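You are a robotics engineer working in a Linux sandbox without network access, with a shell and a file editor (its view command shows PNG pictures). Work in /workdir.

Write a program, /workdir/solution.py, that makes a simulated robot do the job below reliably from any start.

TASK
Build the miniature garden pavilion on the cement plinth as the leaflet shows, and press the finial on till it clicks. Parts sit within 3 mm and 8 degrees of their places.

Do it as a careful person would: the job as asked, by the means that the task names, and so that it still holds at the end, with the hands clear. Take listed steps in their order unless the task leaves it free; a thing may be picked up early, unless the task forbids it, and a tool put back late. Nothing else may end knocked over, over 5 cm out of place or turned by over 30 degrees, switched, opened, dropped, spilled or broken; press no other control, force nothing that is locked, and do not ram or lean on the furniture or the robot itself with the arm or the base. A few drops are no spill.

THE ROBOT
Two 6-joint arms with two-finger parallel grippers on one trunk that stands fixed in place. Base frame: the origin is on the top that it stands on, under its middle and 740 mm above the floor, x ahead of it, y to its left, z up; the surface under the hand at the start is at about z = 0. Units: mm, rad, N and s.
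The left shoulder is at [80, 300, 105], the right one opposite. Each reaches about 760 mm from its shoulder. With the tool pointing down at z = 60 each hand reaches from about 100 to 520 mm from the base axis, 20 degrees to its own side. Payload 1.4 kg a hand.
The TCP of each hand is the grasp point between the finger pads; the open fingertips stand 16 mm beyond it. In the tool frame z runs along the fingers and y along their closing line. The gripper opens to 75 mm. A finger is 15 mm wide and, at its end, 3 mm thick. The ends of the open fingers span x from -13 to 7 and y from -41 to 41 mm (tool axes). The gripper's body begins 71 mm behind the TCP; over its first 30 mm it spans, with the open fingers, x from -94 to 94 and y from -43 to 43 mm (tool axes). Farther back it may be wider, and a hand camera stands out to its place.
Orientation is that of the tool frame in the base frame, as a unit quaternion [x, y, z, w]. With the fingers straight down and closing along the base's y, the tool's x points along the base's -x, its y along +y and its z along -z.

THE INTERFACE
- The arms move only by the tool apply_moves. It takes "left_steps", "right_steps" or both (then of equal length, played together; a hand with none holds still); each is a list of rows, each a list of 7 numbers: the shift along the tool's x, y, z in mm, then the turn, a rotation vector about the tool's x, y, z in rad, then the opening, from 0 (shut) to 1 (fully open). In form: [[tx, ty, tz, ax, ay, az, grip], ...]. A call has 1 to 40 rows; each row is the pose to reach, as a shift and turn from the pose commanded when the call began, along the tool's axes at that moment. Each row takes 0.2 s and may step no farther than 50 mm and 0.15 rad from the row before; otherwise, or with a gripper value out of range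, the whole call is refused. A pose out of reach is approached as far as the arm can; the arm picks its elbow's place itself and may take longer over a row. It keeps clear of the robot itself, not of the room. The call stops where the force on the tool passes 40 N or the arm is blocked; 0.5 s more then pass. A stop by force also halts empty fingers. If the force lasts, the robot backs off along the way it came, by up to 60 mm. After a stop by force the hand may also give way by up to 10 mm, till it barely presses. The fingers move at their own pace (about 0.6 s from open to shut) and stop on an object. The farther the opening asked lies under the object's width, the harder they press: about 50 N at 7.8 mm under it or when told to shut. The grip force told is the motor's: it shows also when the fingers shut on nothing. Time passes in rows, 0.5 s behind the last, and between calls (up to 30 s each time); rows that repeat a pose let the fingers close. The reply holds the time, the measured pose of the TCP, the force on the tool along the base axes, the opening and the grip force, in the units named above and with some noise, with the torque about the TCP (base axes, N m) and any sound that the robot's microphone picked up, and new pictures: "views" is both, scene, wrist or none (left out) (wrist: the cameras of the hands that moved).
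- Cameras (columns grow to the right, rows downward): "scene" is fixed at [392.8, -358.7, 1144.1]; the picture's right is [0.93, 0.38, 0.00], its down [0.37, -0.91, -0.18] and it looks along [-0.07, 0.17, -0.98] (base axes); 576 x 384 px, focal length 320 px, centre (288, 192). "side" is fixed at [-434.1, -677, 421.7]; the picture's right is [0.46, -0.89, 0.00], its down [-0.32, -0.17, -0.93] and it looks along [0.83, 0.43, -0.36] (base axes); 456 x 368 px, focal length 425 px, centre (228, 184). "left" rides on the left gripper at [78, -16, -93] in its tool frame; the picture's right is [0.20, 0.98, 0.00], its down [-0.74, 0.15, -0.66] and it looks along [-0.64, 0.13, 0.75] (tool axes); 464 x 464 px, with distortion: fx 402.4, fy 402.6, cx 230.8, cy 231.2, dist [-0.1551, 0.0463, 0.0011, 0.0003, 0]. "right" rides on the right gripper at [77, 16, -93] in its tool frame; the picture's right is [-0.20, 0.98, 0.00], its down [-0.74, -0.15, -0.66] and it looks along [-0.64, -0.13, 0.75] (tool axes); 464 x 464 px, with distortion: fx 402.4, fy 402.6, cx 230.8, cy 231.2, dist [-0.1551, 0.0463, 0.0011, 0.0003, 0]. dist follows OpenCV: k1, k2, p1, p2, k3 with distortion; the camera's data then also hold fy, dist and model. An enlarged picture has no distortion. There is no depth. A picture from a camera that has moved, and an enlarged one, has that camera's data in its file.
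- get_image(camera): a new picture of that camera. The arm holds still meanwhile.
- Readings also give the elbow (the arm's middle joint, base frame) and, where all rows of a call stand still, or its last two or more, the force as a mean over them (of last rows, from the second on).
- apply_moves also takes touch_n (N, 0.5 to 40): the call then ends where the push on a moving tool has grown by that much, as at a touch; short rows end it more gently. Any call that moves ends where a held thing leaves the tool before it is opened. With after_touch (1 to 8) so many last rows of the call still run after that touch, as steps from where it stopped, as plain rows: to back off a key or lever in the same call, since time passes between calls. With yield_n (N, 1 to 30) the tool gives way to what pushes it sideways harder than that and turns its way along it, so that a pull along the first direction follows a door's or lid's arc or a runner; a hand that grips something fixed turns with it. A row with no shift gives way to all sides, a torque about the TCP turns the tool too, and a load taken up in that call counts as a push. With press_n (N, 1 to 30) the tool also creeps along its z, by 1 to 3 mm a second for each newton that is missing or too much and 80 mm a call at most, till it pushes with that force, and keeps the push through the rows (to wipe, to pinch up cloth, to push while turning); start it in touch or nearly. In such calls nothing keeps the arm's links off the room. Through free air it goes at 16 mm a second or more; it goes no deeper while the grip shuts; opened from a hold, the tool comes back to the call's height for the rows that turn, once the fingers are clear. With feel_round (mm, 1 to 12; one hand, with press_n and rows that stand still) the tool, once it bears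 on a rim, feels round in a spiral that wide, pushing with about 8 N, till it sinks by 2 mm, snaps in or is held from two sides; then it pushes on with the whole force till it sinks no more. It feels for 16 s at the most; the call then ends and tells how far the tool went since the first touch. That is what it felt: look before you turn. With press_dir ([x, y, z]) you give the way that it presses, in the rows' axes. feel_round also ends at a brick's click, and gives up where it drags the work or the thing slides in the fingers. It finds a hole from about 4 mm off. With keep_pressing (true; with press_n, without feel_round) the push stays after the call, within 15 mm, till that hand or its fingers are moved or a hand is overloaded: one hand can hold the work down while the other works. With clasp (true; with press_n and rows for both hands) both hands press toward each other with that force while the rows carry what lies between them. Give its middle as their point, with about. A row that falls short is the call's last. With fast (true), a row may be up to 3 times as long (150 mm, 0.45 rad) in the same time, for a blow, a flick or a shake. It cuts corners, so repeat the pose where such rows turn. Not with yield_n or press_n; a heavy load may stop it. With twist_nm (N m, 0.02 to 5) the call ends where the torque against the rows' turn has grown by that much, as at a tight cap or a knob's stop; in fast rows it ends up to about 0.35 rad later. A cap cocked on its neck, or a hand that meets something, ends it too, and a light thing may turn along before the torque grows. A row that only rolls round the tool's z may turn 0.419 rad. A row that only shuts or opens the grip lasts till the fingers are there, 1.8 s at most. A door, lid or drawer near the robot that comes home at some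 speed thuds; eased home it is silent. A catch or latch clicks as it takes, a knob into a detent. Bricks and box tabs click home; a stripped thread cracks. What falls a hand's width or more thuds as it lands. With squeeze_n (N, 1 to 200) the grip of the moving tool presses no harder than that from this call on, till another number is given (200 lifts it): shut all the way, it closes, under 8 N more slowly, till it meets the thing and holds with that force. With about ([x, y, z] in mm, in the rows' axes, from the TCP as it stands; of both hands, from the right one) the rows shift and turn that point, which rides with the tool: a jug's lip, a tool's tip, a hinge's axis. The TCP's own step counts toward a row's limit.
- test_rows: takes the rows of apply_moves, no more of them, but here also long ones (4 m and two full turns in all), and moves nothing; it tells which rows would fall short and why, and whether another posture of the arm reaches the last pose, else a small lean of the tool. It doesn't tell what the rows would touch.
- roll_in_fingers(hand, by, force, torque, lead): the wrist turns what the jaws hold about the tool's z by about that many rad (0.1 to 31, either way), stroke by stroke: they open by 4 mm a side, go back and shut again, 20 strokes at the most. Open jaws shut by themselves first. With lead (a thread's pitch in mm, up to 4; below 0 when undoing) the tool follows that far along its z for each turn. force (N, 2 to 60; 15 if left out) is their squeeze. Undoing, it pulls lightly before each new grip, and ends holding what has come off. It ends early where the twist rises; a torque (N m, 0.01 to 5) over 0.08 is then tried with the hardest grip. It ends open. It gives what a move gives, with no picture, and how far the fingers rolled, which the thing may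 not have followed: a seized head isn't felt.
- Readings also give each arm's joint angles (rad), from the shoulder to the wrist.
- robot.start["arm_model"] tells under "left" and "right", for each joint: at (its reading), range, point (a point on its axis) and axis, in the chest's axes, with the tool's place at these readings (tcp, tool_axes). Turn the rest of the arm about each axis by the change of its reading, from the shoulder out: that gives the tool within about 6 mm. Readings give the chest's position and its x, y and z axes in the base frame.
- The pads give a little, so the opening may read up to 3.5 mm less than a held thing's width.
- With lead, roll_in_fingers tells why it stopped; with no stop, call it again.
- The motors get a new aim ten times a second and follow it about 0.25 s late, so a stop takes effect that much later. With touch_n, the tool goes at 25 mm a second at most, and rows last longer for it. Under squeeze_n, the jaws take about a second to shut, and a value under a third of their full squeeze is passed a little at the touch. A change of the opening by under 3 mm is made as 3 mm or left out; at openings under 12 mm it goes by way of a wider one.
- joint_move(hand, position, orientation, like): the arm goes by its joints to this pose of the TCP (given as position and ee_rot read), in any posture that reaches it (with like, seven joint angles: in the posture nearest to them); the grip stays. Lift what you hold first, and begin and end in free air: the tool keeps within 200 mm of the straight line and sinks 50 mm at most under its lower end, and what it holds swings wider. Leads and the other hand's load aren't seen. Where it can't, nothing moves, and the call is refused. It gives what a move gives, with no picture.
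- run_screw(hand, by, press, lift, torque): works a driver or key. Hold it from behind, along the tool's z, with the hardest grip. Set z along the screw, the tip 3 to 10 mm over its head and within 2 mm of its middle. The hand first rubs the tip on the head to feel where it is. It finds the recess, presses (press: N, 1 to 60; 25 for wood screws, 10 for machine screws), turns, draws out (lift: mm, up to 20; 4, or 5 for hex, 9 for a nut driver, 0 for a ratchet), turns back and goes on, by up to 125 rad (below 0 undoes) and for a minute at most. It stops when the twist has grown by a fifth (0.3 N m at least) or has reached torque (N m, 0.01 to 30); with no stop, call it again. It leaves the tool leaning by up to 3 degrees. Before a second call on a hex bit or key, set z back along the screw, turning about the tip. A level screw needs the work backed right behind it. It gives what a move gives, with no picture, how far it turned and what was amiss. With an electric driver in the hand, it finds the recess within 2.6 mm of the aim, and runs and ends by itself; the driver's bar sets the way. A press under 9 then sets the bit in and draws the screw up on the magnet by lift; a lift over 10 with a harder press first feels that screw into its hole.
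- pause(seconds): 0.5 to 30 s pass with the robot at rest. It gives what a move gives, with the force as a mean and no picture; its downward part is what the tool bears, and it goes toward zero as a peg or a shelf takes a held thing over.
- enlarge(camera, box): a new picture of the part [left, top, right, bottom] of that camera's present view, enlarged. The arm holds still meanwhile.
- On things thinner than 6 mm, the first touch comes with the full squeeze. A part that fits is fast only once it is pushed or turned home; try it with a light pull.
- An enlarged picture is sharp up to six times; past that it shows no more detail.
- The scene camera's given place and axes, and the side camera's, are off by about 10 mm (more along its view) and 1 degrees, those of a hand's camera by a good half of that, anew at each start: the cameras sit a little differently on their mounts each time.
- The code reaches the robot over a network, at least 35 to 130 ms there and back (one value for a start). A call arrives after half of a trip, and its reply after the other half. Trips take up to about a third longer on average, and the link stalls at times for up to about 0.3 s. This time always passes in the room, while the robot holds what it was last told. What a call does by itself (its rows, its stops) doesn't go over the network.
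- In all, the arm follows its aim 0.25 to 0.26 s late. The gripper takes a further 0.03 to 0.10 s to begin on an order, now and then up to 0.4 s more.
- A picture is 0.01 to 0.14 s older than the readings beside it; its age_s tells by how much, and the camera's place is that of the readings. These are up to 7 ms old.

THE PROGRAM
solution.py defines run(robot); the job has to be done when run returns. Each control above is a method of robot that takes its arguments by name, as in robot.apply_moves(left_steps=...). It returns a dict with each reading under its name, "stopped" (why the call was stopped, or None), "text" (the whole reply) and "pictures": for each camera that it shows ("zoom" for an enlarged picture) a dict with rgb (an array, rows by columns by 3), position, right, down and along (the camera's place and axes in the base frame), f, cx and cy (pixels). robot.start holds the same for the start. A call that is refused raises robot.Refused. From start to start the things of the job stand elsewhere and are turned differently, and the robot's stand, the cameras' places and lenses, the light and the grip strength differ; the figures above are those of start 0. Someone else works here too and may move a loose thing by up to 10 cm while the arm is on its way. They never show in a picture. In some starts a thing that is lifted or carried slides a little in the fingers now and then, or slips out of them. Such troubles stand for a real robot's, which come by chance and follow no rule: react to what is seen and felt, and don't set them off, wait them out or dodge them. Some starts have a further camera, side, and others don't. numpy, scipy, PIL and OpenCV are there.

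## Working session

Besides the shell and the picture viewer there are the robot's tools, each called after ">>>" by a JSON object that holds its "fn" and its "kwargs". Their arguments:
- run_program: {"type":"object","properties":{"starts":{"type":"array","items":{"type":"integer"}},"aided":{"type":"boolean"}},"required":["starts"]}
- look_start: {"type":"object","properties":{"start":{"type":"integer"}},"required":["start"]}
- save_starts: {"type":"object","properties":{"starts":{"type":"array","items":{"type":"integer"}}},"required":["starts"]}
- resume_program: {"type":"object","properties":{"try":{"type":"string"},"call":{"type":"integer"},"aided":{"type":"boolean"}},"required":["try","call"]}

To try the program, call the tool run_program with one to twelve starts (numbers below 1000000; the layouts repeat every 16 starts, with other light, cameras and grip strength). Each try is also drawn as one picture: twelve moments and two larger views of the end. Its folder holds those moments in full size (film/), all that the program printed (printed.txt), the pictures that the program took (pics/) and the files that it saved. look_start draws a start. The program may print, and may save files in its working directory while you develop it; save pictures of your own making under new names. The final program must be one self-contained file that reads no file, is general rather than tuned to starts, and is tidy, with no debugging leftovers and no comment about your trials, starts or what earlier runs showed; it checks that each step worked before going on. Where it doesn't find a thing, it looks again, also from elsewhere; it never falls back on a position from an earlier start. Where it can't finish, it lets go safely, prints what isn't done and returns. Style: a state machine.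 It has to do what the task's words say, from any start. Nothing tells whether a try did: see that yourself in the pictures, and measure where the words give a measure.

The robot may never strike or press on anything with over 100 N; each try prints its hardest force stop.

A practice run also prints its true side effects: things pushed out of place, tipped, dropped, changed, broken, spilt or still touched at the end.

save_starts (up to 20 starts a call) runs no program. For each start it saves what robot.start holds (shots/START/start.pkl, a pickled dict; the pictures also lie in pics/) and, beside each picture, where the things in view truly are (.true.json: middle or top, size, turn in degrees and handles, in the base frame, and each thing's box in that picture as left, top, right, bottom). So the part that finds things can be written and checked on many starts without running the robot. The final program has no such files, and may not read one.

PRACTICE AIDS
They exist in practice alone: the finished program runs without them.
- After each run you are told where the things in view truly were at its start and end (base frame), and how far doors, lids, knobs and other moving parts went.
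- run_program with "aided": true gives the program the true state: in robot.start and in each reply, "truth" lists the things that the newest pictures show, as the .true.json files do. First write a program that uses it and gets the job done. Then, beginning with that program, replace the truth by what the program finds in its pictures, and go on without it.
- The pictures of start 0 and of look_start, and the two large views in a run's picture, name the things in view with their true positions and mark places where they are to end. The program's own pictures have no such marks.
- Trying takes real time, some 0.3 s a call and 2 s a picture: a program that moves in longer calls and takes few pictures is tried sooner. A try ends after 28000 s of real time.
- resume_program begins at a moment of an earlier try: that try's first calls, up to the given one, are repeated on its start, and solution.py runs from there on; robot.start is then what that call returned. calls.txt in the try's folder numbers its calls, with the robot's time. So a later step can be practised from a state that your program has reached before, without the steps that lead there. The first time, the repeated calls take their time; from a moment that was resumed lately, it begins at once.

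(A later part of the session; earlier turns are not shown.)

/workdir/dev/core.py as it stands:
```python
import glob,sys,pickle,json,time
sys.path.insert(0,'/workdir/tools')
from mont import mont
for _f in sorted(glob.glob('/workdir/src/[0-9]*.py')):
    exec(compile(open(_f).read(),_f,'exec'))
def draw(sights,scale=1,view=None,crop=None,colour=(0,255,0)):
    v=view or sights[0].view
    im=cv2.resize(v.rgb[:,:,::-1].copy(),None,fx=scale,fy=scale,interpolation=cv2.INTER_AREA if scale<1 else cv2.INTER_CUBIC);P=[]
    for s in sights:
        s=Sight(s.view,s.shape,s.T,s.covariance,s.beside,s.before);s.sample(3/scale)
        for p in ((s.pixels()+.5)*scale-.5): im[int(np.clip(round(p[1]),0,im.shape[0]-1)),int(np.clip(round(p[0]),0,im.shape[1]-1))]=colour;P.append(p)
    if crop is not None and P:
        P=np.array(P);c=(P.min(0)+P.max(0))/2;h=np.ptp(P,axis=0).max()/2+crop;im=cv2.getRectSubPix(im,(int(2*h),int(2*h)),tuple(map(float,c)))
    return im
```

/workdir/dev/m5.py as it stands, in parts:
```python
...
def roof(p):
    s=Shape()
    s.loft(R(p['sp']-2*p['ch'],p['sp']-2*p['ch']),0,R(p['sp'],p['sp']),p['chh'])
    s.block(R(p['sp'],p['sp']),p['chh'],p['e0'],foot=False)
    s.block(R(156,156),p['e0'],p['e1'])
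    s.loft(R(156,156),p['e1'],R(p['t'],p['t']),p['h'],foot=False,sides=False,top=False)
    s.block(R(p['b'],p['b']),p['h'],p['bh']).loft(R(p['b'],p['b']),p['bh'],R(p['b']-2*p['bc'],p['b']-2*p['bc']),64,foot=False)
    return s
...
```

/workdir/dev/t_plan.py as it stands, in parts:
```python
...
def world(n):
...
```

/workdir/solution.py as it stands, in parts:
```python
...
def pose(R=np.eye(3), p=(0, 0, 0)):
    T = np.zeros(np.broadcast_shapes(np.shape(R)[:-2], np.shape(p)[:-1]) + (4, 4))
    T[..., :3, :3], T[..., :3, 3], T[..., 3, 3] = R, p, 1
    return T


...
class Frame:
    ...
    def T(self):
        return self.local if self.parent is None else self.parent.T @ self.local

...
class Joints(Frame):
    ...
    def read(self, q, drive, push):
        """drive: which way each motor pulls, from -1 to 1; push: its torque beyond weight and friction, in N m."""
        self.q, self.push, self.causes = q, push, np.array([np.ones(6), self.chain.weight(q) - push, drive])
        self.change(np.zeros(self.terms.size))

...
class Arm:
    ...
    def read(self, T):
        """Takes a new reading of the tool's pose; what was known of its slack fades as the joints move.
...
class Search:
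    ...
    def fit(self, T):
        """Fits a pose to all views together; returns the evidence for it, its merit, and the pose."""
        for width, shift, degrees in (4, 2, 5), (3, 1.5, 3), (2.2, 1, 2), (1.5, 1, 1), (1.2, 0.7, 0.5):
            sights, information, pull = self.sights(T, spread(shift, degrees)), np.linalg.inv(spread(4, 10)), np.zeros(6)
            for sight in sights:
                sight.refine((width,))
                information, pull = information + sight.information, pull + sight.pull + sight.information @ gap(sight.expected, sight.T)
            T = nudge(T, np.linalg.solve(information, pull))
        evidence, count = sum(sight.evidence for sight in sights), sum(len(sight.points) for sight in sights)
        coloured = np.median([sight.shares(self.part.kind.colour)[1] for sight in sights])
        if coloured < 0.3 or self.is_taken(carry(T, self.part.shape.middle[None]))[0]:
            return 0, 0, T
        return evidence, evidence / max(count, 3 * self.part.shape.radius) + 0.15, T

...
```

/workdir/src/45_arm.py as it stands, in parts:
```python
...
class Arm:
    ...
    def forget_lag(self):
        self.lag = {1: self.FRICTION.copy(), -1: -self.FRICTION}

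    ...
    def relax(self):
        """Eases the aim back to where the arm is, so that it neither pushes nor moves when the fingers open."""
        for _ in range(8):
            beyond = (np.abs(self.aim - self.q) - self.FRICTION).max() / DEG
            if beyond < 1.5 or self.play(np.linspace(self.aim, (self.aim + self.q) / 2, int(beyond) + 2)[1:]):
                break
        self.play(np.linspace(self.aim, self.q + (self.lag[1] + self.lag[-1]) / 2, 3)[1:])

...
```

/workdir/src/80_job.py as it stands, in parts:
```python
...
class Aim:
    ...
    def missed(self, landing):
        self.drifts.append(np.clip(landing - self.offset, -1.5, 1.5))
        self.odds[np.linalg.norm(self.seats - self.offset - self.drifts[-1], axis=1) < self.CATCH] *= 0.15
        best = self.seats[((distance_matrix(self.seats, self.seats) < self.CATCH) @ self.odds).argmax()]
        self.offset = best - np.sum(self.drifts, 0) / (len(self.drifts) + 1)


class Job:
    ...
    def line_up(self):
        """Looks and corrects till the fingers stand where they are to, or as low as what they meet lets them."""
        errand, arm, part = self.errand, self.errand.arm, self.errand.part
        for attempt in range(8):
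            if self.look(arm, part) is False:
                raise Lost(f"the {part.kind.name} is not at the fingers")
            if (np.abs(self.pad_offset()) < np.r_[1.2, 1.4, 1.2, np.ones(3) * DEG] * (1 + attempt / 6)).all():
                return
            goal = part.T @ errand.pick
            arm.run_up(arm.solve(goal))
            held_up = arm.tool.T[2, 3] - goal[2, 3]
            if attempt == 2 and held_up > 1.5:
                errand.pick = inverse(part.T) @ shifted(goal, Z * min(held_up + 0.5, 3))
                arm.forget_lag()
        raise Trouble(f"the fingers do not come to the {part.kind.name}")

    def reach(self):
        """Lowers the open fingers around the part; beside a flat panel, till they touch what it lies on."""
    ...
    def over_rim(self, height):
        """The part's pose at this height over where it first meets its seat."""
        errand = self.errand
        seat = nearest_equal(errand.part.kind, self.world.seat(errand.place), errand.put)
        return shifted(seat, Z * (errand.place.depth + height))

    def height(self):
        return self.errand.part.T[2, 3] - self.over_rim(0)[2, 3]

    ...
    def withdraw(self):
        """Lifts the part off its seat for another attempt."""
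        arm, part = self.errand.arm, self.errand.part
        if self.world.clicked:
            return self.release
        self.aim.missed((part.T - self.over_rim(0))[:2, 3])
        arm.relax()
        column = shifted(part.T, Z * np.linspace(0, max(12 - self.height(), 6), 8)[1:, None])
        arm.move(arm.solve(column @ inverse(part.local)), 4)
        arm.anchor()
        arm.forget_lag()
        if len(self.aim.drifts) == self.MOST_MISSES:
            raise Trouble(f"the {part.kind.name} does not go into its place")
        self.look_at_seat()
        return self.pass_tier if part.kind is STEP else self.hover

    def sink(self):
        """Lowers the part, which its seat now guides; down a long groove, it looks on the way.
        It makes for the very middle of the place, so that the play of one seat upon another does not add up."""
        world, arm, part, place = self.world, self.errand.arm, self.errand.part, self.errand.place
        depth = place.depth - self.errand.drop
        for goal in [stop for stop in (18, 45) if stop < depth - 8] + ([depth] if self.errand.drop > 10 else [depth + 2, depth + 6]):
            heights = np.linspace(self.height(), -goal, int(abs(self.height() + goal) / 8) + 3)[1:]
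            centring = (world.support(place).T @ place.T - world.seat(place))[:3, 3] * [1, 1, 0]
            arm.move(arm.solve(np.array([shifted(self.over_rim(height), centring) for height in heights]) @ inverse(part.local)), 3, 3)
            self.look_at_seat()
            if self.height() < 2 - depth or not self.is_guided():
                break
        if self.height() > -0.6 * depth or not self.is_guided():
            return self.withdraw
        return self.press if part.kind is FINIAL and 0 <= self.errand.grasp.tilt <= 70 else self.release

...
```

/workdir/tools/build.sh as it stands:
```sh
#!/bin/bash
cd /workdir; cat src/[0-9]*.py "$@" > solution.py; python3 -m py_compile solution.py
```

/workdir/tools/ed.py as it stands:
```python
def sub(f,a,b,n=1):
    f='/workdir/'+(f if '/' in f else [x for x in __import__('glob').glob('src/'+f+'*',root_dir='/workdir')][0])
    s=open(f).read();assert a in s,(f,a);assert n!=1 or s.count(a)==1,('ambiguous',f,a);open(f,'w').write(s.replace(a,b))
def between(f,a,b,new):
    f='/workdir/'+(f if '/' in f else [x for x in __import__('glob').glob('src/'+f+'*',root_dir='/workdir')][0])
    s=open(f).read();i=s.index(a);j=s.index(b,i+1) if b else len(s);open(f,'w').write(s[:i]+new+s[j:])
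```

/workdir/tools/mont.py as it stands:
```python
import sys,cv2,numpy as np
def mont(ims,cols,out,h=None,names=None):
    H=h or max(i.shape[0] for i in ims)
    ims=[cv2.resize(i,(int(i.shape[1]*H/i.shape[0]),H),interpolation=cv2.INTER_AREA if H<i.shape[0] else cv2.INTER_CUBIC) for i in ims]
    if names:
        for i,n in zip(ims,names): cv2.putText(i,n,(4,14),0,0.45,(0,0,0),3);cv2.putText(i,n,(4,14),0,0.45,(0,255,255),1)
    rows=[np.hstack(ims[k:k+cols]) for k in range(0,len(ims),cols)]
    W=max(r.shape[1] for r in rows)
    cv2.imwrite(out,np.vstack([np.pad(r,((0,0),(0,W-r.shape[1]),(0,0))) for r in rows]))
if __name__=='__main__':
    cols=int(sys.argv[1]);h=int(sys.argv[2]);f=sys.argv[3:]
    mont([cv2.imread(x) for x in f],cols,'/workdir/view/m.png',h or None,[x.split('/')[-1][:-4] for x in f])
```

```bash
cd /workdir; cat > /tmp/e.py <<'EOF'
from ed import *
sub('80','''        """Lifts the part off its seat for another attempt."""
        arm, part = self.errand.arm, self.errand.part
        if self.world.clicked:
            return self.release
        self.aim.missed((part.T - self.over_rim(0))[:2, 3])
        arm.relax()
''','''        """Lifts the part off its seat for another attempt. A finial that clicks on meanwhile is lowered again, with its roof."""
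        arm, part = self.errand.arm, self.errand.part
        self.aim.missed((part.T - self.over_rim(0))[:2, 3])
        arm.relax()
        if self.world.clicked:
            return self.release
''')
sub('80','''        arm.forget_lag()
        if len(self.aim.drifts) == self.MOST_MISSES:''','''        arm.forget_lag()
        if self.world.clicked:
            return self.sink
        if len(self.aim.drifts) == self.MOST_MISSES:''')
sub('80','if self.height() > -0.6 * depth or','if self.height() > -0.5 * depth or')
EOF
PYTHONPATH=tools python3 /tmp/e.py; sed -n 152,175p src/25*; sed -n 505,1440p runs/068_start193/dev.txt | grep -v "^ *[0-9]* *v[0-9]\|runup \|lean (\|picture moved\|grip " | cut -c1-170
```

```text
class Place:
    """A part's place; depth: how far it sinks from where it first meets its seat; on: what makes the seat,
    if not the plinth; stance: the part's pose there, if it is not upright."""

    def __init__(self, kind, x, y, z, depth, on=None, degrees=0, stance=np.eye(4)):
        self.kind, self.T, self.depth, self.on = kind, flat_pose(x, y, z, degrees * DEG) @ stance, depth, on


LEAFLET_STEPS = [
    [Place(STEP, 0, -87.2, 7, 7.5)],
    [Place(STOOL, -29, -14, 18, 12), Place(STOOL, 29, -14, 18, 12), Place(TABLE, 0, 4, 18, 12)],
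    [Place(POST, x, y, 18, 12) for x, y in CORNERS],
    [Place(SCREEN, 0, 50, TIER, 80, POST)],
    [Place(RAILING, x, 0, TIER, 80, POST, 90) for x in (-50, 50)],
    [Place(FRAME, 0, 0, 110, 8, POST)],
    [Place(LARGE_ROOF, 0, 0, 114, 8, FRAME)],
    [Place(SMALL_ROOF, 0, 0, 171.5, 6.5, LARGE_ROOF)],
    [Place(FINIAL, 0, 0, 211.5, 9, SMALL_ROOF)],
]
RACK_SLOTS = ([Place(POST, x, -45, 6, 12) for x in (-90, -30, 30, 90)]
              + [Place(RAILING, x, 5, 6, 12) for x in (-55, 55)] + [Place(SCREEN, 0, 47, 6, 12)])
END_SLOTS = [Place(kind, *slot.T[:3, 3], slot.depth, RACK, degrees, kind.shape.resting(turn(90 * DEG * Y)))
             for kind in PANELS for slot in RACK_SLOTS if slot.kind in PANELS for degrees in (0, 180)]
 385   dip ->sink call=480 (0.1 -0.4 -8.1 -0.1 0.6 0.0) F(-0.6 2.7 -1.1) 
 387   sink ->release call=482 (0.2 -0.4 -11.4 0.1 0.0 0.1) F(1.6 -3.3 5.6) 
 389 [check] t=695 call=485 rss 445
 390 >> The grooved post is in its place.
 390   checked (0.0 0.0 0.0 0.0 0.0 0.0) at (160.8 -143.3 68.1)
 390 [choose] t=695 call=486 rss 445
 398   errand grooved post right tilt 20 hold (0.0 0.0 58.0) cost 8.2 drop 0 place (-50.0 50.0 18.0)
 398 [pick] t=695 call=527 rss 445
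 402 >> pick: the grooved post is not where it was
 402 [recover] t=715 call=531 rss 445
 403 [trace] t=719 call=533 rss 445
 420      polish 238/0.67 > 249/0.67 (208.5 190.9 58.9)
 420    search grooved post True views [163, 164, 165, 166] (208.5 190.9 58.9) yaw 76 lean 180 astray
 431      polish 204/0.58 > 284/0.77 (210.7 118.6 57.6)
 431    search grooved post True views [163, 164, 165, 166] (210.7 118.6 57.6) yaw 92 lean 15 astray
 455      polish 474/0.78 > 474/0.78 (211.0 118.1 57.5)
 455    search grooved post True views [167, 168, 169, 170] (211.0 118.1 57.5) yaw 91 lean 15 astray
 455 [choose] t=793 call=554 rss 467
 460   errand grooved post left tilt 20 hold (0.0 0.0 76.0) cost 8.1 drop 0 place (-50.0 50.0 18.0)
 460 [pick] t=793 call=587 rss 467
 468   around (0.6 0.7 1.5 0.0 0.2 0.2) runups 2
 471 [bring] t=831 call=602 rss 467
 479   watcher (-53 -331 61) own (-16 107 88)
 488   hover ->dip call=619 (0.9 0.5 3.7 0.5 -0.6 -0.1) F(0.7 -0.1 0.9) runups 3 aim (0.0 0.0)
 490   dip ->sink call=622 (-0.0 0.0 -6.4 -0.1 0.4 -0.2) F(0.3 1.2 0.2) 
 493   sink ->release call=625 (-0.0 -0.2 -11.4 0.0 0.1 -0.0) F(2.2 -1.6 3.4) 
 495 [check] t=868 call=628 rss 467
 496 >> The grooved post is in its place.
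 496   checked (0.0 0.0 0.0 0.0 0.0 0.0) at (264.1 -46.1 67.9)
 496 [choose] t=868 call=630 rss 468
 502   errand grooved post left tilt 30 hold (0.0 0.0 58.0) cost 9.3 drop 0 place (50.0 50.0 18.0)
 502 [pick] t=868 call=663 rss 468
 512   around (-0.2 -0.2 0.1 -0.4 0.0 0.4) runups 3
 515 [bring] t=908 call=681 rss 468
 520   watcher None own (-14 117 41)
 529   hover ->dip call=694 (0.0 0.6 4.5 0.2 -0.4 0.2) F(0.3 -0.2 1.1) runups 4 aim (0.0 0.0)
 531   dip ->sink call=696 (-0.1 0.4 -5.5 0.1 0.6 0.2) F(-0.3 0.0 1.4) 
 533   sink ->release call=698 (0.4 0.5 -11.5 -0.2 0.0 0.2) F(0.0 -0.6 6.4) 
 535 [check] t=942 call=701 rss 468
 536 >> The grooved post is in its place.
 536   checked (0.0 0.0 0.0 0.0 0.0 0.0) at (260.8 -146.1 68.0)
 536 [choose] t=942 call=702 rss 468
 541   errand grooved post left tilt -120 hold (0.0 0.0 42.0) cost 28.6 drop 0.0 place None
 541 [pick] t=942 call=716 rss 468
 557   around (-0.1 0.8 -0.7 -0.2 -0.2 -0.1) runups 4
 560 [set_down] t=990 call=735 rss 468
 578 [choose] t=1022 call=744 rss 468
 578   errand grooved post left tilt 70 hold (0.0 0.0 76.0) cost 12.6 drop 0 place (-50.0 -50.0 18.0)
 578 [pick] t=1022 call=744 rss 468
 589   around (0.3 -1.0 0.7 0.3 0.0 0.2) runups 1
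 592 [bring] t=1060 call=759 rss 468
 606   watcher (43 -291 49) own (-13 118 -15)
 623   hover ->dip call=782 (0.4 0.2 4.9 0.5 -0.4 -0.0) F(0.4 0.1 1.7) runups 5 aim (0.0 0.0)
 629   dip ->withdraw call=788 (3.8 2.2 -0.9 0.8 -0.5 0.0) F(-0.2 6.1 10.6) 
 646   hover ->dip call=803 (-1.1 -1.7 -1.1 0.1 0.2 0.1) F(0.7 0.7 1.2) runups 3 aim (-0.7 -0.8)
 649   dip ->sink call=806 (-0.8 -0.6 -3.6 0.2 0.5 0.3) F(1.1 -0.4 2.2) 
 656   sink ->withdraw call=812 (-2.2 -0.2 -3.6 0.2 5.6 -0.5) F(-1.5 4.8 7.1) 
 664   hover ->dip call=819 (0.5 -0.9 -1.1 -0.4 -0.2 0.3) F(0.6 0.7 2.3) runups 1 aim (0.0 -0.7)
 669   dip ->withdraw call=825 (2.3 0.8 -1.3 0.7 -1.3 0.3) F(1.9 5.3 10.7) 
 689   hover ->dip call=843 (-0.7 -1.2 1.4 0.4 -0.2 0.2) F(1.2 1.8 1.6) runups 4 aim (-0.6 -1.0)
 693   dip ->withdraw call=849 (1.5 0.9 -1.2 0.9 -0.4 0.0) F(0.1 0.4 7.0) 
 697 >> withdraw: the grooved post does not go into its place
 697 [recover] t=1195 call=853 rss 468
 700 [survey] t=1199 call=856 rss 468
 717 [choose] t=1218 call=870 rss 468
 718   errand grooved post left tilt 80 hold (0.0 0.0 76.0) cost 13.8 drop 0 place (-50.0 -50.0 18.0)
 718 [bring] t=1218 call=870 rss 468
 735   watcher (-190 -190 122) own (-10 113 -28)
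 752   hover ->dip call=894 (-0.6 0.7 2.8 0.3 -0.2 -0.0) F(1.4 0.8 1.1) runups 5 aim (0.0 0.0)
 757   dip ->withdraw call=900 (0.2 1.3 -1.6 0.6 0.1 -0.2) F(-2.0 4.0 11.1) 
 782   hover ->dip call=924 (1.2 -0.3 3.4 0.2 -0.4 0.2) F(0.6 0.8 2.1) runups 6 aim (-0.2 -1.0)
 787   dip ->sink call=930 (0.5 0.3 -4.3 0.5 0.1 0.3) F(0.6 2.7 8.3) 
 798   sink ->withdraw call=936 (0.0 0.6 -4.3 0.6 2.2 -0.3) F(-0.7 4.4 7.2) 
 807   hover ->dip call=943 (-0.8 -1.6 -0.6 -0.3 0.2 0.1) F(1.3 0.4 2.9) runups 1 aim (-0.6 -1.3)
 810   dip ->sink call=947 (-0.8 -0.3 -4.3 0.1 0.4 0.5) F(1.3 0.5 2.5) 
 819   sink ->withdraw call=953 (5.1 2.4 6.9 0.9 -4.4 0.2) F(-0.8 11.5 17.9) 
 827   hover ->dip call=961 (-1.8 -2.1 -0.5 -0.3 -0.1 0.1) F(0.6 0.0 2.2) runups 1 aim (-1.3 -1.6)
 831   dip ->withdraw call=967 (-0.9 -1.1 -0.6 0.7 -0.7 0.2) F(0.1 0.0 6.6) 
 835 >> withdraw: the grooved post does not go into its place
 835 [recover] t=1383 call=972 rss 468
 837 [survey] t=1388 call=975 rss 468
 854 [choose] t=1408 call=989 rss 468
 855   errand grooved post left tilt 90 hold (0.0 0.0 76.0) cost 21.4 drop 0.0 place None
 855 [set_down] t=1408 call=989 rss 468
 864 [choose] t=1431 call=996 rss 468
 864   errand grooved post left tilt 60 hold (0.0 0.0 42.0) cost 12.9 drop 0 place (-50.0 -50.0 18.0)
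 864 [pick] t=1431 call=996 rss 468
 873   around (0.3 0.9 1.1 -0.2 -0.1 -0.2) runups 3
 876 [bring] t=1461 call=1014 rss 468
 893   watcher (-167 -220 135) own (-12 123 -27)
 910   hover ->dip call=1038 (0.5 0.9 0.2 0.2 -0.2 -0.1) F(1.7 0.1 1.3) runups 5 aim (0.0 0.0)
 916   dip ->withdraw call=1044 (0.6 0.6 -0.9 0.5 0.0 -0.1) F(0.4 6.1 11.9) 
 932   hover ->dip call=1059 (-1.0 -0.8 -0.2 0.2 -0.1 0.4) F(1.2 0.7 2.3) runups 3 aim (-0.8 -0.7)
 936   dip ->sink call=1062 (0.1 0.1 -3.8 0.4 0.2 0.1) F(0.6 1.2 3.3) 
 944   sink ->withdraw call=1068 (0.5 0.3 -4.1 0.1 4.6 -0.3) F(-0.7 9.1 12.0) 
 965   hover ->dip call=1084 (-2.2 -1.4 0.4 0.2 0.1 0.1) F(0.5 1.0 2.0) runups 4 aim (-1.5 -0.8)
 969   dip ->sink call=1089 (-0.1 -0.4 -3.9 0.5 0.1 -0.0) F(1.0 -0.3 5.5) 
 979   sink ->withdraw call=1095 (-0.0 0.2 -4.4 0.5 2.3 0.2) F(-1.8 9.7 11.2) 
1024   hover ->dip call=1126 (-1.4 -1.1 2.8 0.3 -0.5 -0.2) F(0.0 0.0 2.9) runups 9 aim (-1.7 -1.1)
1029   dip ->sink call=1131 (-0.7 -0.2 -4.0 0.5 -0.1 0.0) F(1.4 -3.5 3.4) 
1037   !! apply_moves stopped in row 14 (left hand): the force on the tool passed its limit at 43 N (the readings are from after the stop); the commanded pose is now the 
1037 >> sink: the left arm was stopped: stopped in row 14 (left hand): the force on the tool passed its limit at 43 N (the readings are from after the stop); the commande
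1037 [recover] t=1649 call=1135 rss 468
1040 [survey] t=1655 call=1138 rss 468
1060 [choose] t=1679 call=1154 rss 468
1061   errand grooved post left tilt 70 hold (0.0 0.0 42.0) cost 23.4 drop 0.0 place None
1061 [set_down] t=1679 call=1154 rss 468
1074 [choose] t=1707 call=1162 rss 468
1076   errand grooved post left tilt 60 hold (0.0 0.0 42.0) cost 17.8 drop 0 place (-50.0 -50.0 18.0)
1076 [pick] t=1707 call=1162 rss 468
1080   around (-0.1 0.1 0.7 -0.1 0.3 -0.4) runups 0
1084 [bring] t=1728 call=1174 rss 468
1100   watcher (14 -313 94) own (-13 121 -28)
1111   hover ->dip call=1192 (-0.0 0.4 2.6 0.2 -0.4 0.1) F(0.8 0.9 2.2) runups 3 aim (0.0 0.0)
1116   dip ->withdraw call=1198 (-0.3 -0.0 -1.1 0.1 0.2 0.0) F(-1.4 8.7 14.1) 
1132   hover ->dip call=1210 (1.3 0.5 0.1 0.1 0.1 0.1) F(0.9 1.3 2.5) runups 2 aim (0.9 -0.1)
1137   dip ->withdraw call=1216 (4.1 0.9 -0.2 0.9 -1.0 -0.0) F(1.9 5.6 12.4) 
1173   hover ->dip call=1246 (0.2 1.0 4.6 0.3 0.2 -0.1) F(1.2 0.1 1.8) runups 8 aim (0.3 -0.5)
1176   dip ->sink call=1249 (-2.5 0.9 -2.6 0.5 1.7 1.1) F(1.3 0.8 2.6) 
1181   sink ->withdraw call=1252 (7.1 0.1 -4.0 0.5 -6.1 0.8) F(-0.1 9.3 9.8) 
1210   hover ->dip call=1274 (0.6 1.0 1.2 0.4 -0.4 0.4) F(-0.6 0.8 1.4) runups 6 aim (-0.1 -0.1)
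1214   dip ->sink call=1279 (1.4 1.9 -6.1 0.5 0.2 0.3) F(0.9 -1.2 4.1) 
1218   sink ->withdraw call=1282 (5.1 1.7 -6.1 0.8 -1.2 0.1) F(0.0 2.1 5.8) 
1220 >> withdraw: the grooved post does not go into its place
1220 [recover] t=1902 call=1284 rss 468
1222 [survey] t=1907 call=1287 rss 468
1239 [choose] t=1926 call=1301 rss 468
1241   errand grooved post left tilt 60 hold (0.0 0.0 42.0) cost 15.9 drop 0.0 place None
1241 [set_down] t=1926 call=1301 rss 468
1252   SOUND ['heard: thud']
1252   !! apply_moves None {'heard': 'thud'}
1254 [choose] t=1950 call=1308 rss 468
1254   errand grooved post left tilt 10 hold (0.0 0.0 76.0) cost 9.7 drop 0 place (-50.0 -50.0 18.0)
1254 [pick] t=1950 call=1308 rss 468
1258    find grooved post False  
1258 >> pick: the grooved post is not where it was
1258 [recover] t=1961 call=1312 rss 468
1259 [survey] t=1965 call=1314 rss 468
1269    find grooved post False  
1270    find grooved post True (390.4 503.7 8.0) yaw -144 lean 90
1270 [choose] t=1978 call=1327 rss 468
1272   errand grooved post left tilt -50 hold (0.0 0.0 58.0) cost 19.7 drop 0.0 place None
1272 [pick] t=1978 call=1327 rss 468
1280   around (0.7 0.0 -0.8 0.1 0.1 -0.6) runups 1
1282 [set_down] t=2009 call=1341 rss 468
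1291 [choose] t=2030 call=1348 rss 468
1292   errand grooved post left tilt 20 hold (0.0 0.0 76.0) cost 11.7 drop 0 place (-50.0 -50.0 18.0)
1292 [pick] t=2030 call=1348 rss 468
```

```bash
cd /workdir; sed -n 440,535p runs/068_start193/dev.txt | cut -c1-170; grep -n "def post_shape" -A12 src/25*; grep -n "^POST" -A2 src/25*
```

```text
 344     v139 plinth m0.74 n106 s2 (-0.1 0.3 -1.1 0.0 0.2 0.0)
 344     v139 large roof m0.77 n48 s0 (0.2 0.1 -0.1 0.0 0.0 0.0)
 346     v140 fingers m0.89 n223 s0 (0.0 0.0 0.0 -0.0 -0.0 -0.0)
 346     v140 parts holder m0.91 n208 s2 (-0.8 -0.4 -0.2 -0.2 0.1 0.2)
 346     v140 beam frame m0.98 n45 s0 (-0.1 0.3 -0.3 -0.0 0.0 0.0)
 346     v140 plinth m0.78 n35 s0 (0.0 0.1 -0.0 0.0 -0.0 0.0)
 347     v141 fingers m0.85 n224 s0 (-0.0 -0.0 0.0 -0.0 -0.0 0.0)
 347     v141 parts holder m0.90 n181 s3 (0.3 -1.2 0.0 -0.1 0.1 -0.1)
 347     v141 beam frame m0.93 n19 s0 (0.0 -0.1 0.0 -0.0 -0.0 0.0)
 348   grip 40 39.9
 350     v142 fingers m0.89 n233 s0 (0.0 0.0 -0.0 -0.0 -0.0 0.0)
 350     v142 beam frame m0.96 n253 s1 (-0.1 1.2 0.0 0.0 -0.0 0.1)
 350     v142 parts holder m0.97 n110 s0 (0.1 -0.1 0.0 0.0 -0.0 -0.0)
 351     v143 fingers m0.86 n233 s0 (0.0 0.0 -0.0 0.0 -0.0 0.0)
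 352     v143 beam frame m0.93 n194 s2 (-0.4 -0.9 0.1 -0.0 -0.1 0.0)
 352     v143 parts holder m0.98 n127 s1 (0.2 -0.1 -0.2 0.0 -0.0 -0.0)
 353     v144 fingers m0.84 n233 s0 (0.0 -0.0 -0.0 0.0 -0.0 0.0)
 353     v144 beam frame m0.92 n175 s4 (0.4 1.4 0.5 0.1 -0.1 0.2)
 353     v144 parts holder m0.98 n66 s1 (-0.4 0.0 0.1 -0.0 -0.0 -0.0)
 353   offsets (0.01 -0.48 0.25 -3.00 -0.80 2.03 0.00 0.04 0.04 0.32 0.53 0.42 -0.07 -0.05 -0.01 -0.14 -0.15 -0.02) stand (0.3 0.8 -1.9 0.2 -0.3 -0.0) hand (0.1 0.1 -2.0 
 353 [choose] t=628 call=407 rss 445
 359   errand grooved post left tilt 20 hold (0.0 0.0 76.0) cost 8.2 drop 0 place (50.0 -50.0 18.0)
 359 [pick] t=628 call=448 rss 445
 360   grip 38 37.0
 361      picture moved (-1.2 0.3 -0.4 -0.1 -0.0 -0.0)
 361     v145 parts holder m0.74 n37 s0 (0.5 0.2 0.2 0.0 -0.1 -0.0)
 361     v145 grooved post m0.65 n164 s3 (0.1 -1.3 0.0 0.4 0.1 0.1)
 362     v146 parts holder m0.77 n41 s1 (0.2 -0.5 0.0 -0.0 -0.0 -0.0)
 362     v146 grooved post m0.64 n222 s0 (-0.1 0.0 0.1 -0.1 -0.1 0.1)
 364     v147 parts holder m0.60 n41 s1 (-0.4 -0.1 -0.3 -0.1 0.0 0.0)
 364     v147 grooved post m0.45 n246 s3 (0.1 0.6 -0.0 -0.1 -0.1 0.2)
 364      runup (-0.08 0.14 -0.18 -0.07 0.13 -0.04) (1.3 -0.5 0.3)
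 365     v148 parts holder m0.65 n41 s3 (0.5 0.0 0.3 0.0 -0.0 -0.0)
 365     v148 grooved post m0.67 n248 s1 (-0.0 -0.0 0.3 -0.1 -0.1 0.0)
 365   around (-0.7 1.4 0.3 -0.2 0.1 -0.1) runups 1
 366   grip 0 15.3
 368     v149 grooved post m0.83 n243 s2 (0.9 -0.9 0.2 -0.7 -0.3 0.0)
 368 [bring] t=656 call=461 rss 445
 370     v150 plinth m0.84 n132 s3 (1.3 -0.6 0.5 -0.1 -0.1 0.1)
 370     v150 grooved post m0.83 n244 s0 (0.2 -0.1 0.1 -0.0 -0.3 0.1)
 372     v151 plinth m0.84 n208 s2 (0.6 -0.2 0.2 -0.1 -0.0 0.0)
 372     v151 grooved post m0.82 n244 s0 (0.1 -0.0 0.2 -0.0 -0.2 0.1)
 373     v152 plinth m0.87 n207 s1 (0.1 -0.0 0.0 -0.1 0.0 0.0)
 373     v152 grooved post m0.81 n244 s0 (0.1 -0.0 0.2 -0.0 -0.2 0.0)
 373   watcher None own (-15 107 89)
 374      runup (-0.25 0.02 0.21 -0.00 -0.22 -0.18) (1.3 1.0 -1.1)
 375     v153 plinth m0.82 n250 s3 (-0.8 -0.4 -0.1 -0.1 0.1 -0.0)
 375     v153 grooved post m0.81 n246 s0 (-0.0 -0.0 0.1 -0.0 -0.1 0.0)
 376      runup (-0.20 0.19 -0.49 0.45 -0.14 -0.06) (1.2 0.3 0.7)
 376     v154 plinth m0.82 n251 s1 (-0.1 -0.1 -0.0 -0.1 0.1 -0.0)
 376     v154 grooved post m0.80 n248 s0 (-0.1 0.0 0.2 0.0 -0.0 0.0)
 378      runup (-0.21 0.10 -0.37 0.35 -0.11 -0.25) (1.5 0.4 0.9)
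 378     v155 plinth m0.82 n251 s1 (-0.0 -0.0 0.3 -0.0 0.0 -0.0)
 378     v155 grooved post m0.80 n247 s0 (-0.1 0.0 0.1 0.0 -0.0 0.0)
 380      runup (-0.08 -0.04 0.02 0.09 0.04 -0.14) (0.8 0.6 0.1)
 380     v156 plinth m0.81 n254 s1 (-0.0 0.3 0.0 0.0 0.0 0.0)
 380     v156 grooved post m0.80 n248 s0 (-0.1 0.0 0.1 0.0 0.0 0.0)
 382      runup (0.03 0.16 -0.33 -0.02 -0.06 0.25) (-0.3 -1.4 0.5)
 382     v157 plinth m0.82 n266 s2 (-0.0 -0.4 -0.1 -0.1 0.0 -0.0)
 382     v157 grooved post m0.79 n245 s1 (-0.2 0.0 0.1 0.0 0.1 0.0)
 384      runup (0.05 0.19 -0.32 0.28 -0.01 0.01) (-0.4 -0.1 -0.0)
 384     v158 plinth m0.82 n266 s1 (0.0 -0.3 0.0 -0.1 0.0 -0.0)
 384     v158 grooved post m0.80 n247 s1 (-0.2 0.1 0.1 0.0 0.1 0.0)
 384   hover ->dip call=478 (0.1 -0.3 2.9 0.1 -0.2 0.0) F(1.0 -0.2 1.3) runups 6 aim (0.0 0.0)
 385     v159 plinth m0.87 n253 s2 (0.2 0.0 0.3 -0.0 0.0 0.0)
 385     v159 grooved post m0.79 n224 s1 (-0.5 0.0 0.1 0.0 0.3 0.0)
 385   dip ->sink call=480 (0.1 -0.4 -8.1 -0.1 0.6 0.0) F(-0.6 2.7 -1.1) 
 387     v160 plinth m0.94 n297 s3 (-0.4 -0.3 -0.7 -0.1 0.1 0.1)
 387     v160 grooved post m0.78 n218 s1 (-0.4 0.0 0.1 0.0 0.2 0.0)
 387   sink ->release call=482 (0.2 -0.4 -11.4 0.1 0.0 0.1) F(1.6 -3.3 5.6) 
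 389   grip 27 27.3
 389 [check] t=695 call=485 rss 445
 390      picture moved (-0.7 0.0 -2.4 -0.2 -0.3 0.0)
 390     v161 plinth m0.85 n127 s2 (1.0 0.3 0.3 -0.0 -0.1 0.1)
 390     v161 grooved post m0.76 n152 s0 (-0.2 -0.1 0.6 -0.0 -0.2 -0.0)
 390 >> The grooved post is in its place.
 390   checked (0.0 0.0 0.0 0.0 0.0 0.0) at (160.8 -143.3 68.1)
 390 [choose] t=695 call=486 rss 445
 398   errand grooved post right tilt 20 hold (0.0 0.0 58.0) cost 8.2 drop 0 place (-50.0 50.0 18.0)
 398 [pick] t=695 call=527 rss 445
 399   grip 38 38.4
 402     v162 parts holder m0.82 n146 s1 (-0.2 -0.0 0.2 -0.1 0.0 0.2)
 402     v162 grooved post False m0.42 n198 (0.82 0.65)
 402 >> pick: the grooved post is not where it was
 402 [recover] t=715 call=531 rss 445
 403 [trace] t=719 call=533 rss 445
 404   grip 75.0 74.8
 407   grip 75.0 75.0
 409     v163 plinth m0.72 n145 s1 (-0.6 -0.1 -0.1 -0.0 -0.0 -0.1)
 409     v163 parts holder m0.82 n157 s1 (0.2 0.1 -0.3 -0.0 0.1 -0.1)
 410     v164 plinth m0.72 n254 s1 (-0.0 0.4 -0.1 0.0 -0.1 -0.0)
 411     v164 parts holder m0.83 n158 s1 (-0.0 0.0 -0.2 -0.0 0.1 0.0)
 412     v165 plinth m0.81 n266 s2 (-0.6 -0.6 -0.2 -0.1 0.0 0.1)
 412     v165 parts holder m0.87 n134 s1 (0.1 0.1 -0.3 -0.0 0.0 -0.1)
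 413     v166 plinth m0.78 n119 s0 (0.1 0.3 0.1 0.0 -0.0 0.0)
 413     v166 parts holder m0.88 n179 s1 (0.2 0.2 -0.0 0.0 0.1 -0.0)
29:def post_shape():
30-    shape = Shape().block(square(16), 1, 12, top=False, sides=False).filler(square(14), 0, 1).filler(square(8), 12, 88)
31-    for x, y in square(2):
32-        shape.filler(square(5.5, 5.25 * x, 5.25 * y), 12, 91)
33-        shape.stroke(np.array([(8 * x, 8 * y, 1), (8 * x, 8 * y, 91)]))
34-        shape.stroke(np.array([(8 * x, 0, 12), (8 * x, 2.5 * y, 12), (8 * x, 2.5 * y, 91), (8 * x, 8 * y, 91),
35-                               (2.5 * x, 8 * y, 91), (2.5 * x, 8 * y, 12), (0, 8 * y, 12)]))
36-    return shape.lathe([(3.3, 88), (3.3, 98), (1.7, 100)], [2])
37-
38-
39-def frame_shape():
40-    shape = Shape()
41-    for width in 118, 84:
140:POST = Kind("grooved post", post_shape(), RED, 4,
141-            [(0, 0, z, 0, 16, cost) for z, cost in ((42, 0.3), (58, 0), (76, 0.6))], [90 * Y])
142-SCREEN = panel("lattice screen", 70, [(24, 0.3), (42, 0), (58, 0.2)])
```

```bash
cd /workdir; R=runs/068_start193; python3 tools/mont.py 3 460 $R/v145.jpg $R/v149.jpg $R/v162.jpg $R/v163.jpg $R/v165.jpg $R/v167.jpg
```

```text
(no output)
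```

View /workdir/view/m.png

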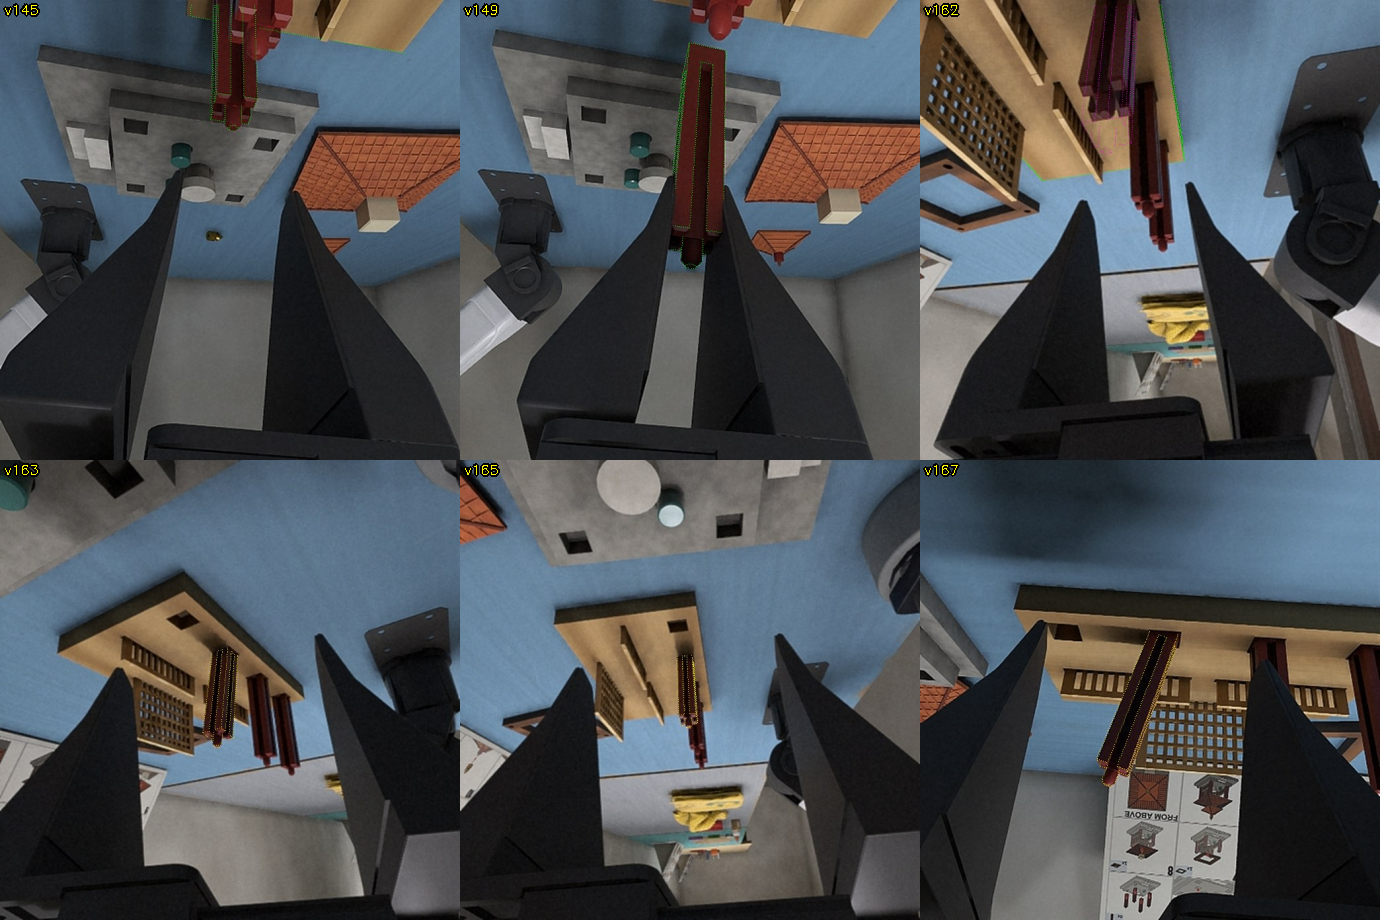

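```bash
cd /workdir; cat > /tmp/e.py <<'EOF'
from ed import *
sub('65','''        """Fits a pose to all views together; returns the evidence for it, its merit, and the pose."""''',
'''        """Fits a pose to all views together; returns the evidence for it, which counts less upside down, its merit, and the pose."""''')
sub('65','''        return evidence, evidence / max(''','''        return evidence * (0.85 if T[2, 2] < -0.7 else 1), evidence / max(''')
EOF
PYTHONPATH=tools python3 /tmp/e.py; tools/build.sh; python3 -m pyflakes solution.py 2>&1 | head; wc solution.py; ls resume.txt; grep -n "spy\|dev\.\|open(" solution.py | head; cd dev; cat ck.py | head -60; ls ../runs/068_start202 | grep survey | head -3
```

```text
python3.13: No module named pyflakes
  2713  17399 144709 solution.py
from core import *
import os,types,re
def load(path):
    """offline: the job of a checkpoint"""
    src=open('/workdir/dev/spy.py').read().replace("open('dev.txt','w')","sys.stdout")
    import core
    g=vars(core)
    if '_Un' not in g: exec(src,g);g['_KEEP']=False
    path=glob.glob('/workdir/runs/'+path+'*')[0]
    robot=types.SimpleNamespace(Refused=KeyError)
    u=g['_Un'](open(path,'rb'));u.robot=robot
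    job,n,first,top=u.load();robot.start=robot.first=first;job.world.top=lambda:top
    for c in [job.world.scene]+[a.camera for a in job.world.arms]: c.__dict__.setdefault('cast',np.zeros(2))
    for a in job.world.arms: a.__dict__.setdefault('adrift',False);a.__dict__.setdefault('angles',a.q)
    job.world.__dict__.setdefault('snug',False)
    return job
ck0005_survey.pkl
ck1799_survey.pkl
ck1932_survey.pklls: cannot access 'resume.txt': No such file or directory
```

```bash
cd /workdir; tools/build.sh dev/spy.py; python3 -c "import ast;ast.parse(open('solution.py').read())"
```

```text
(no output)
```

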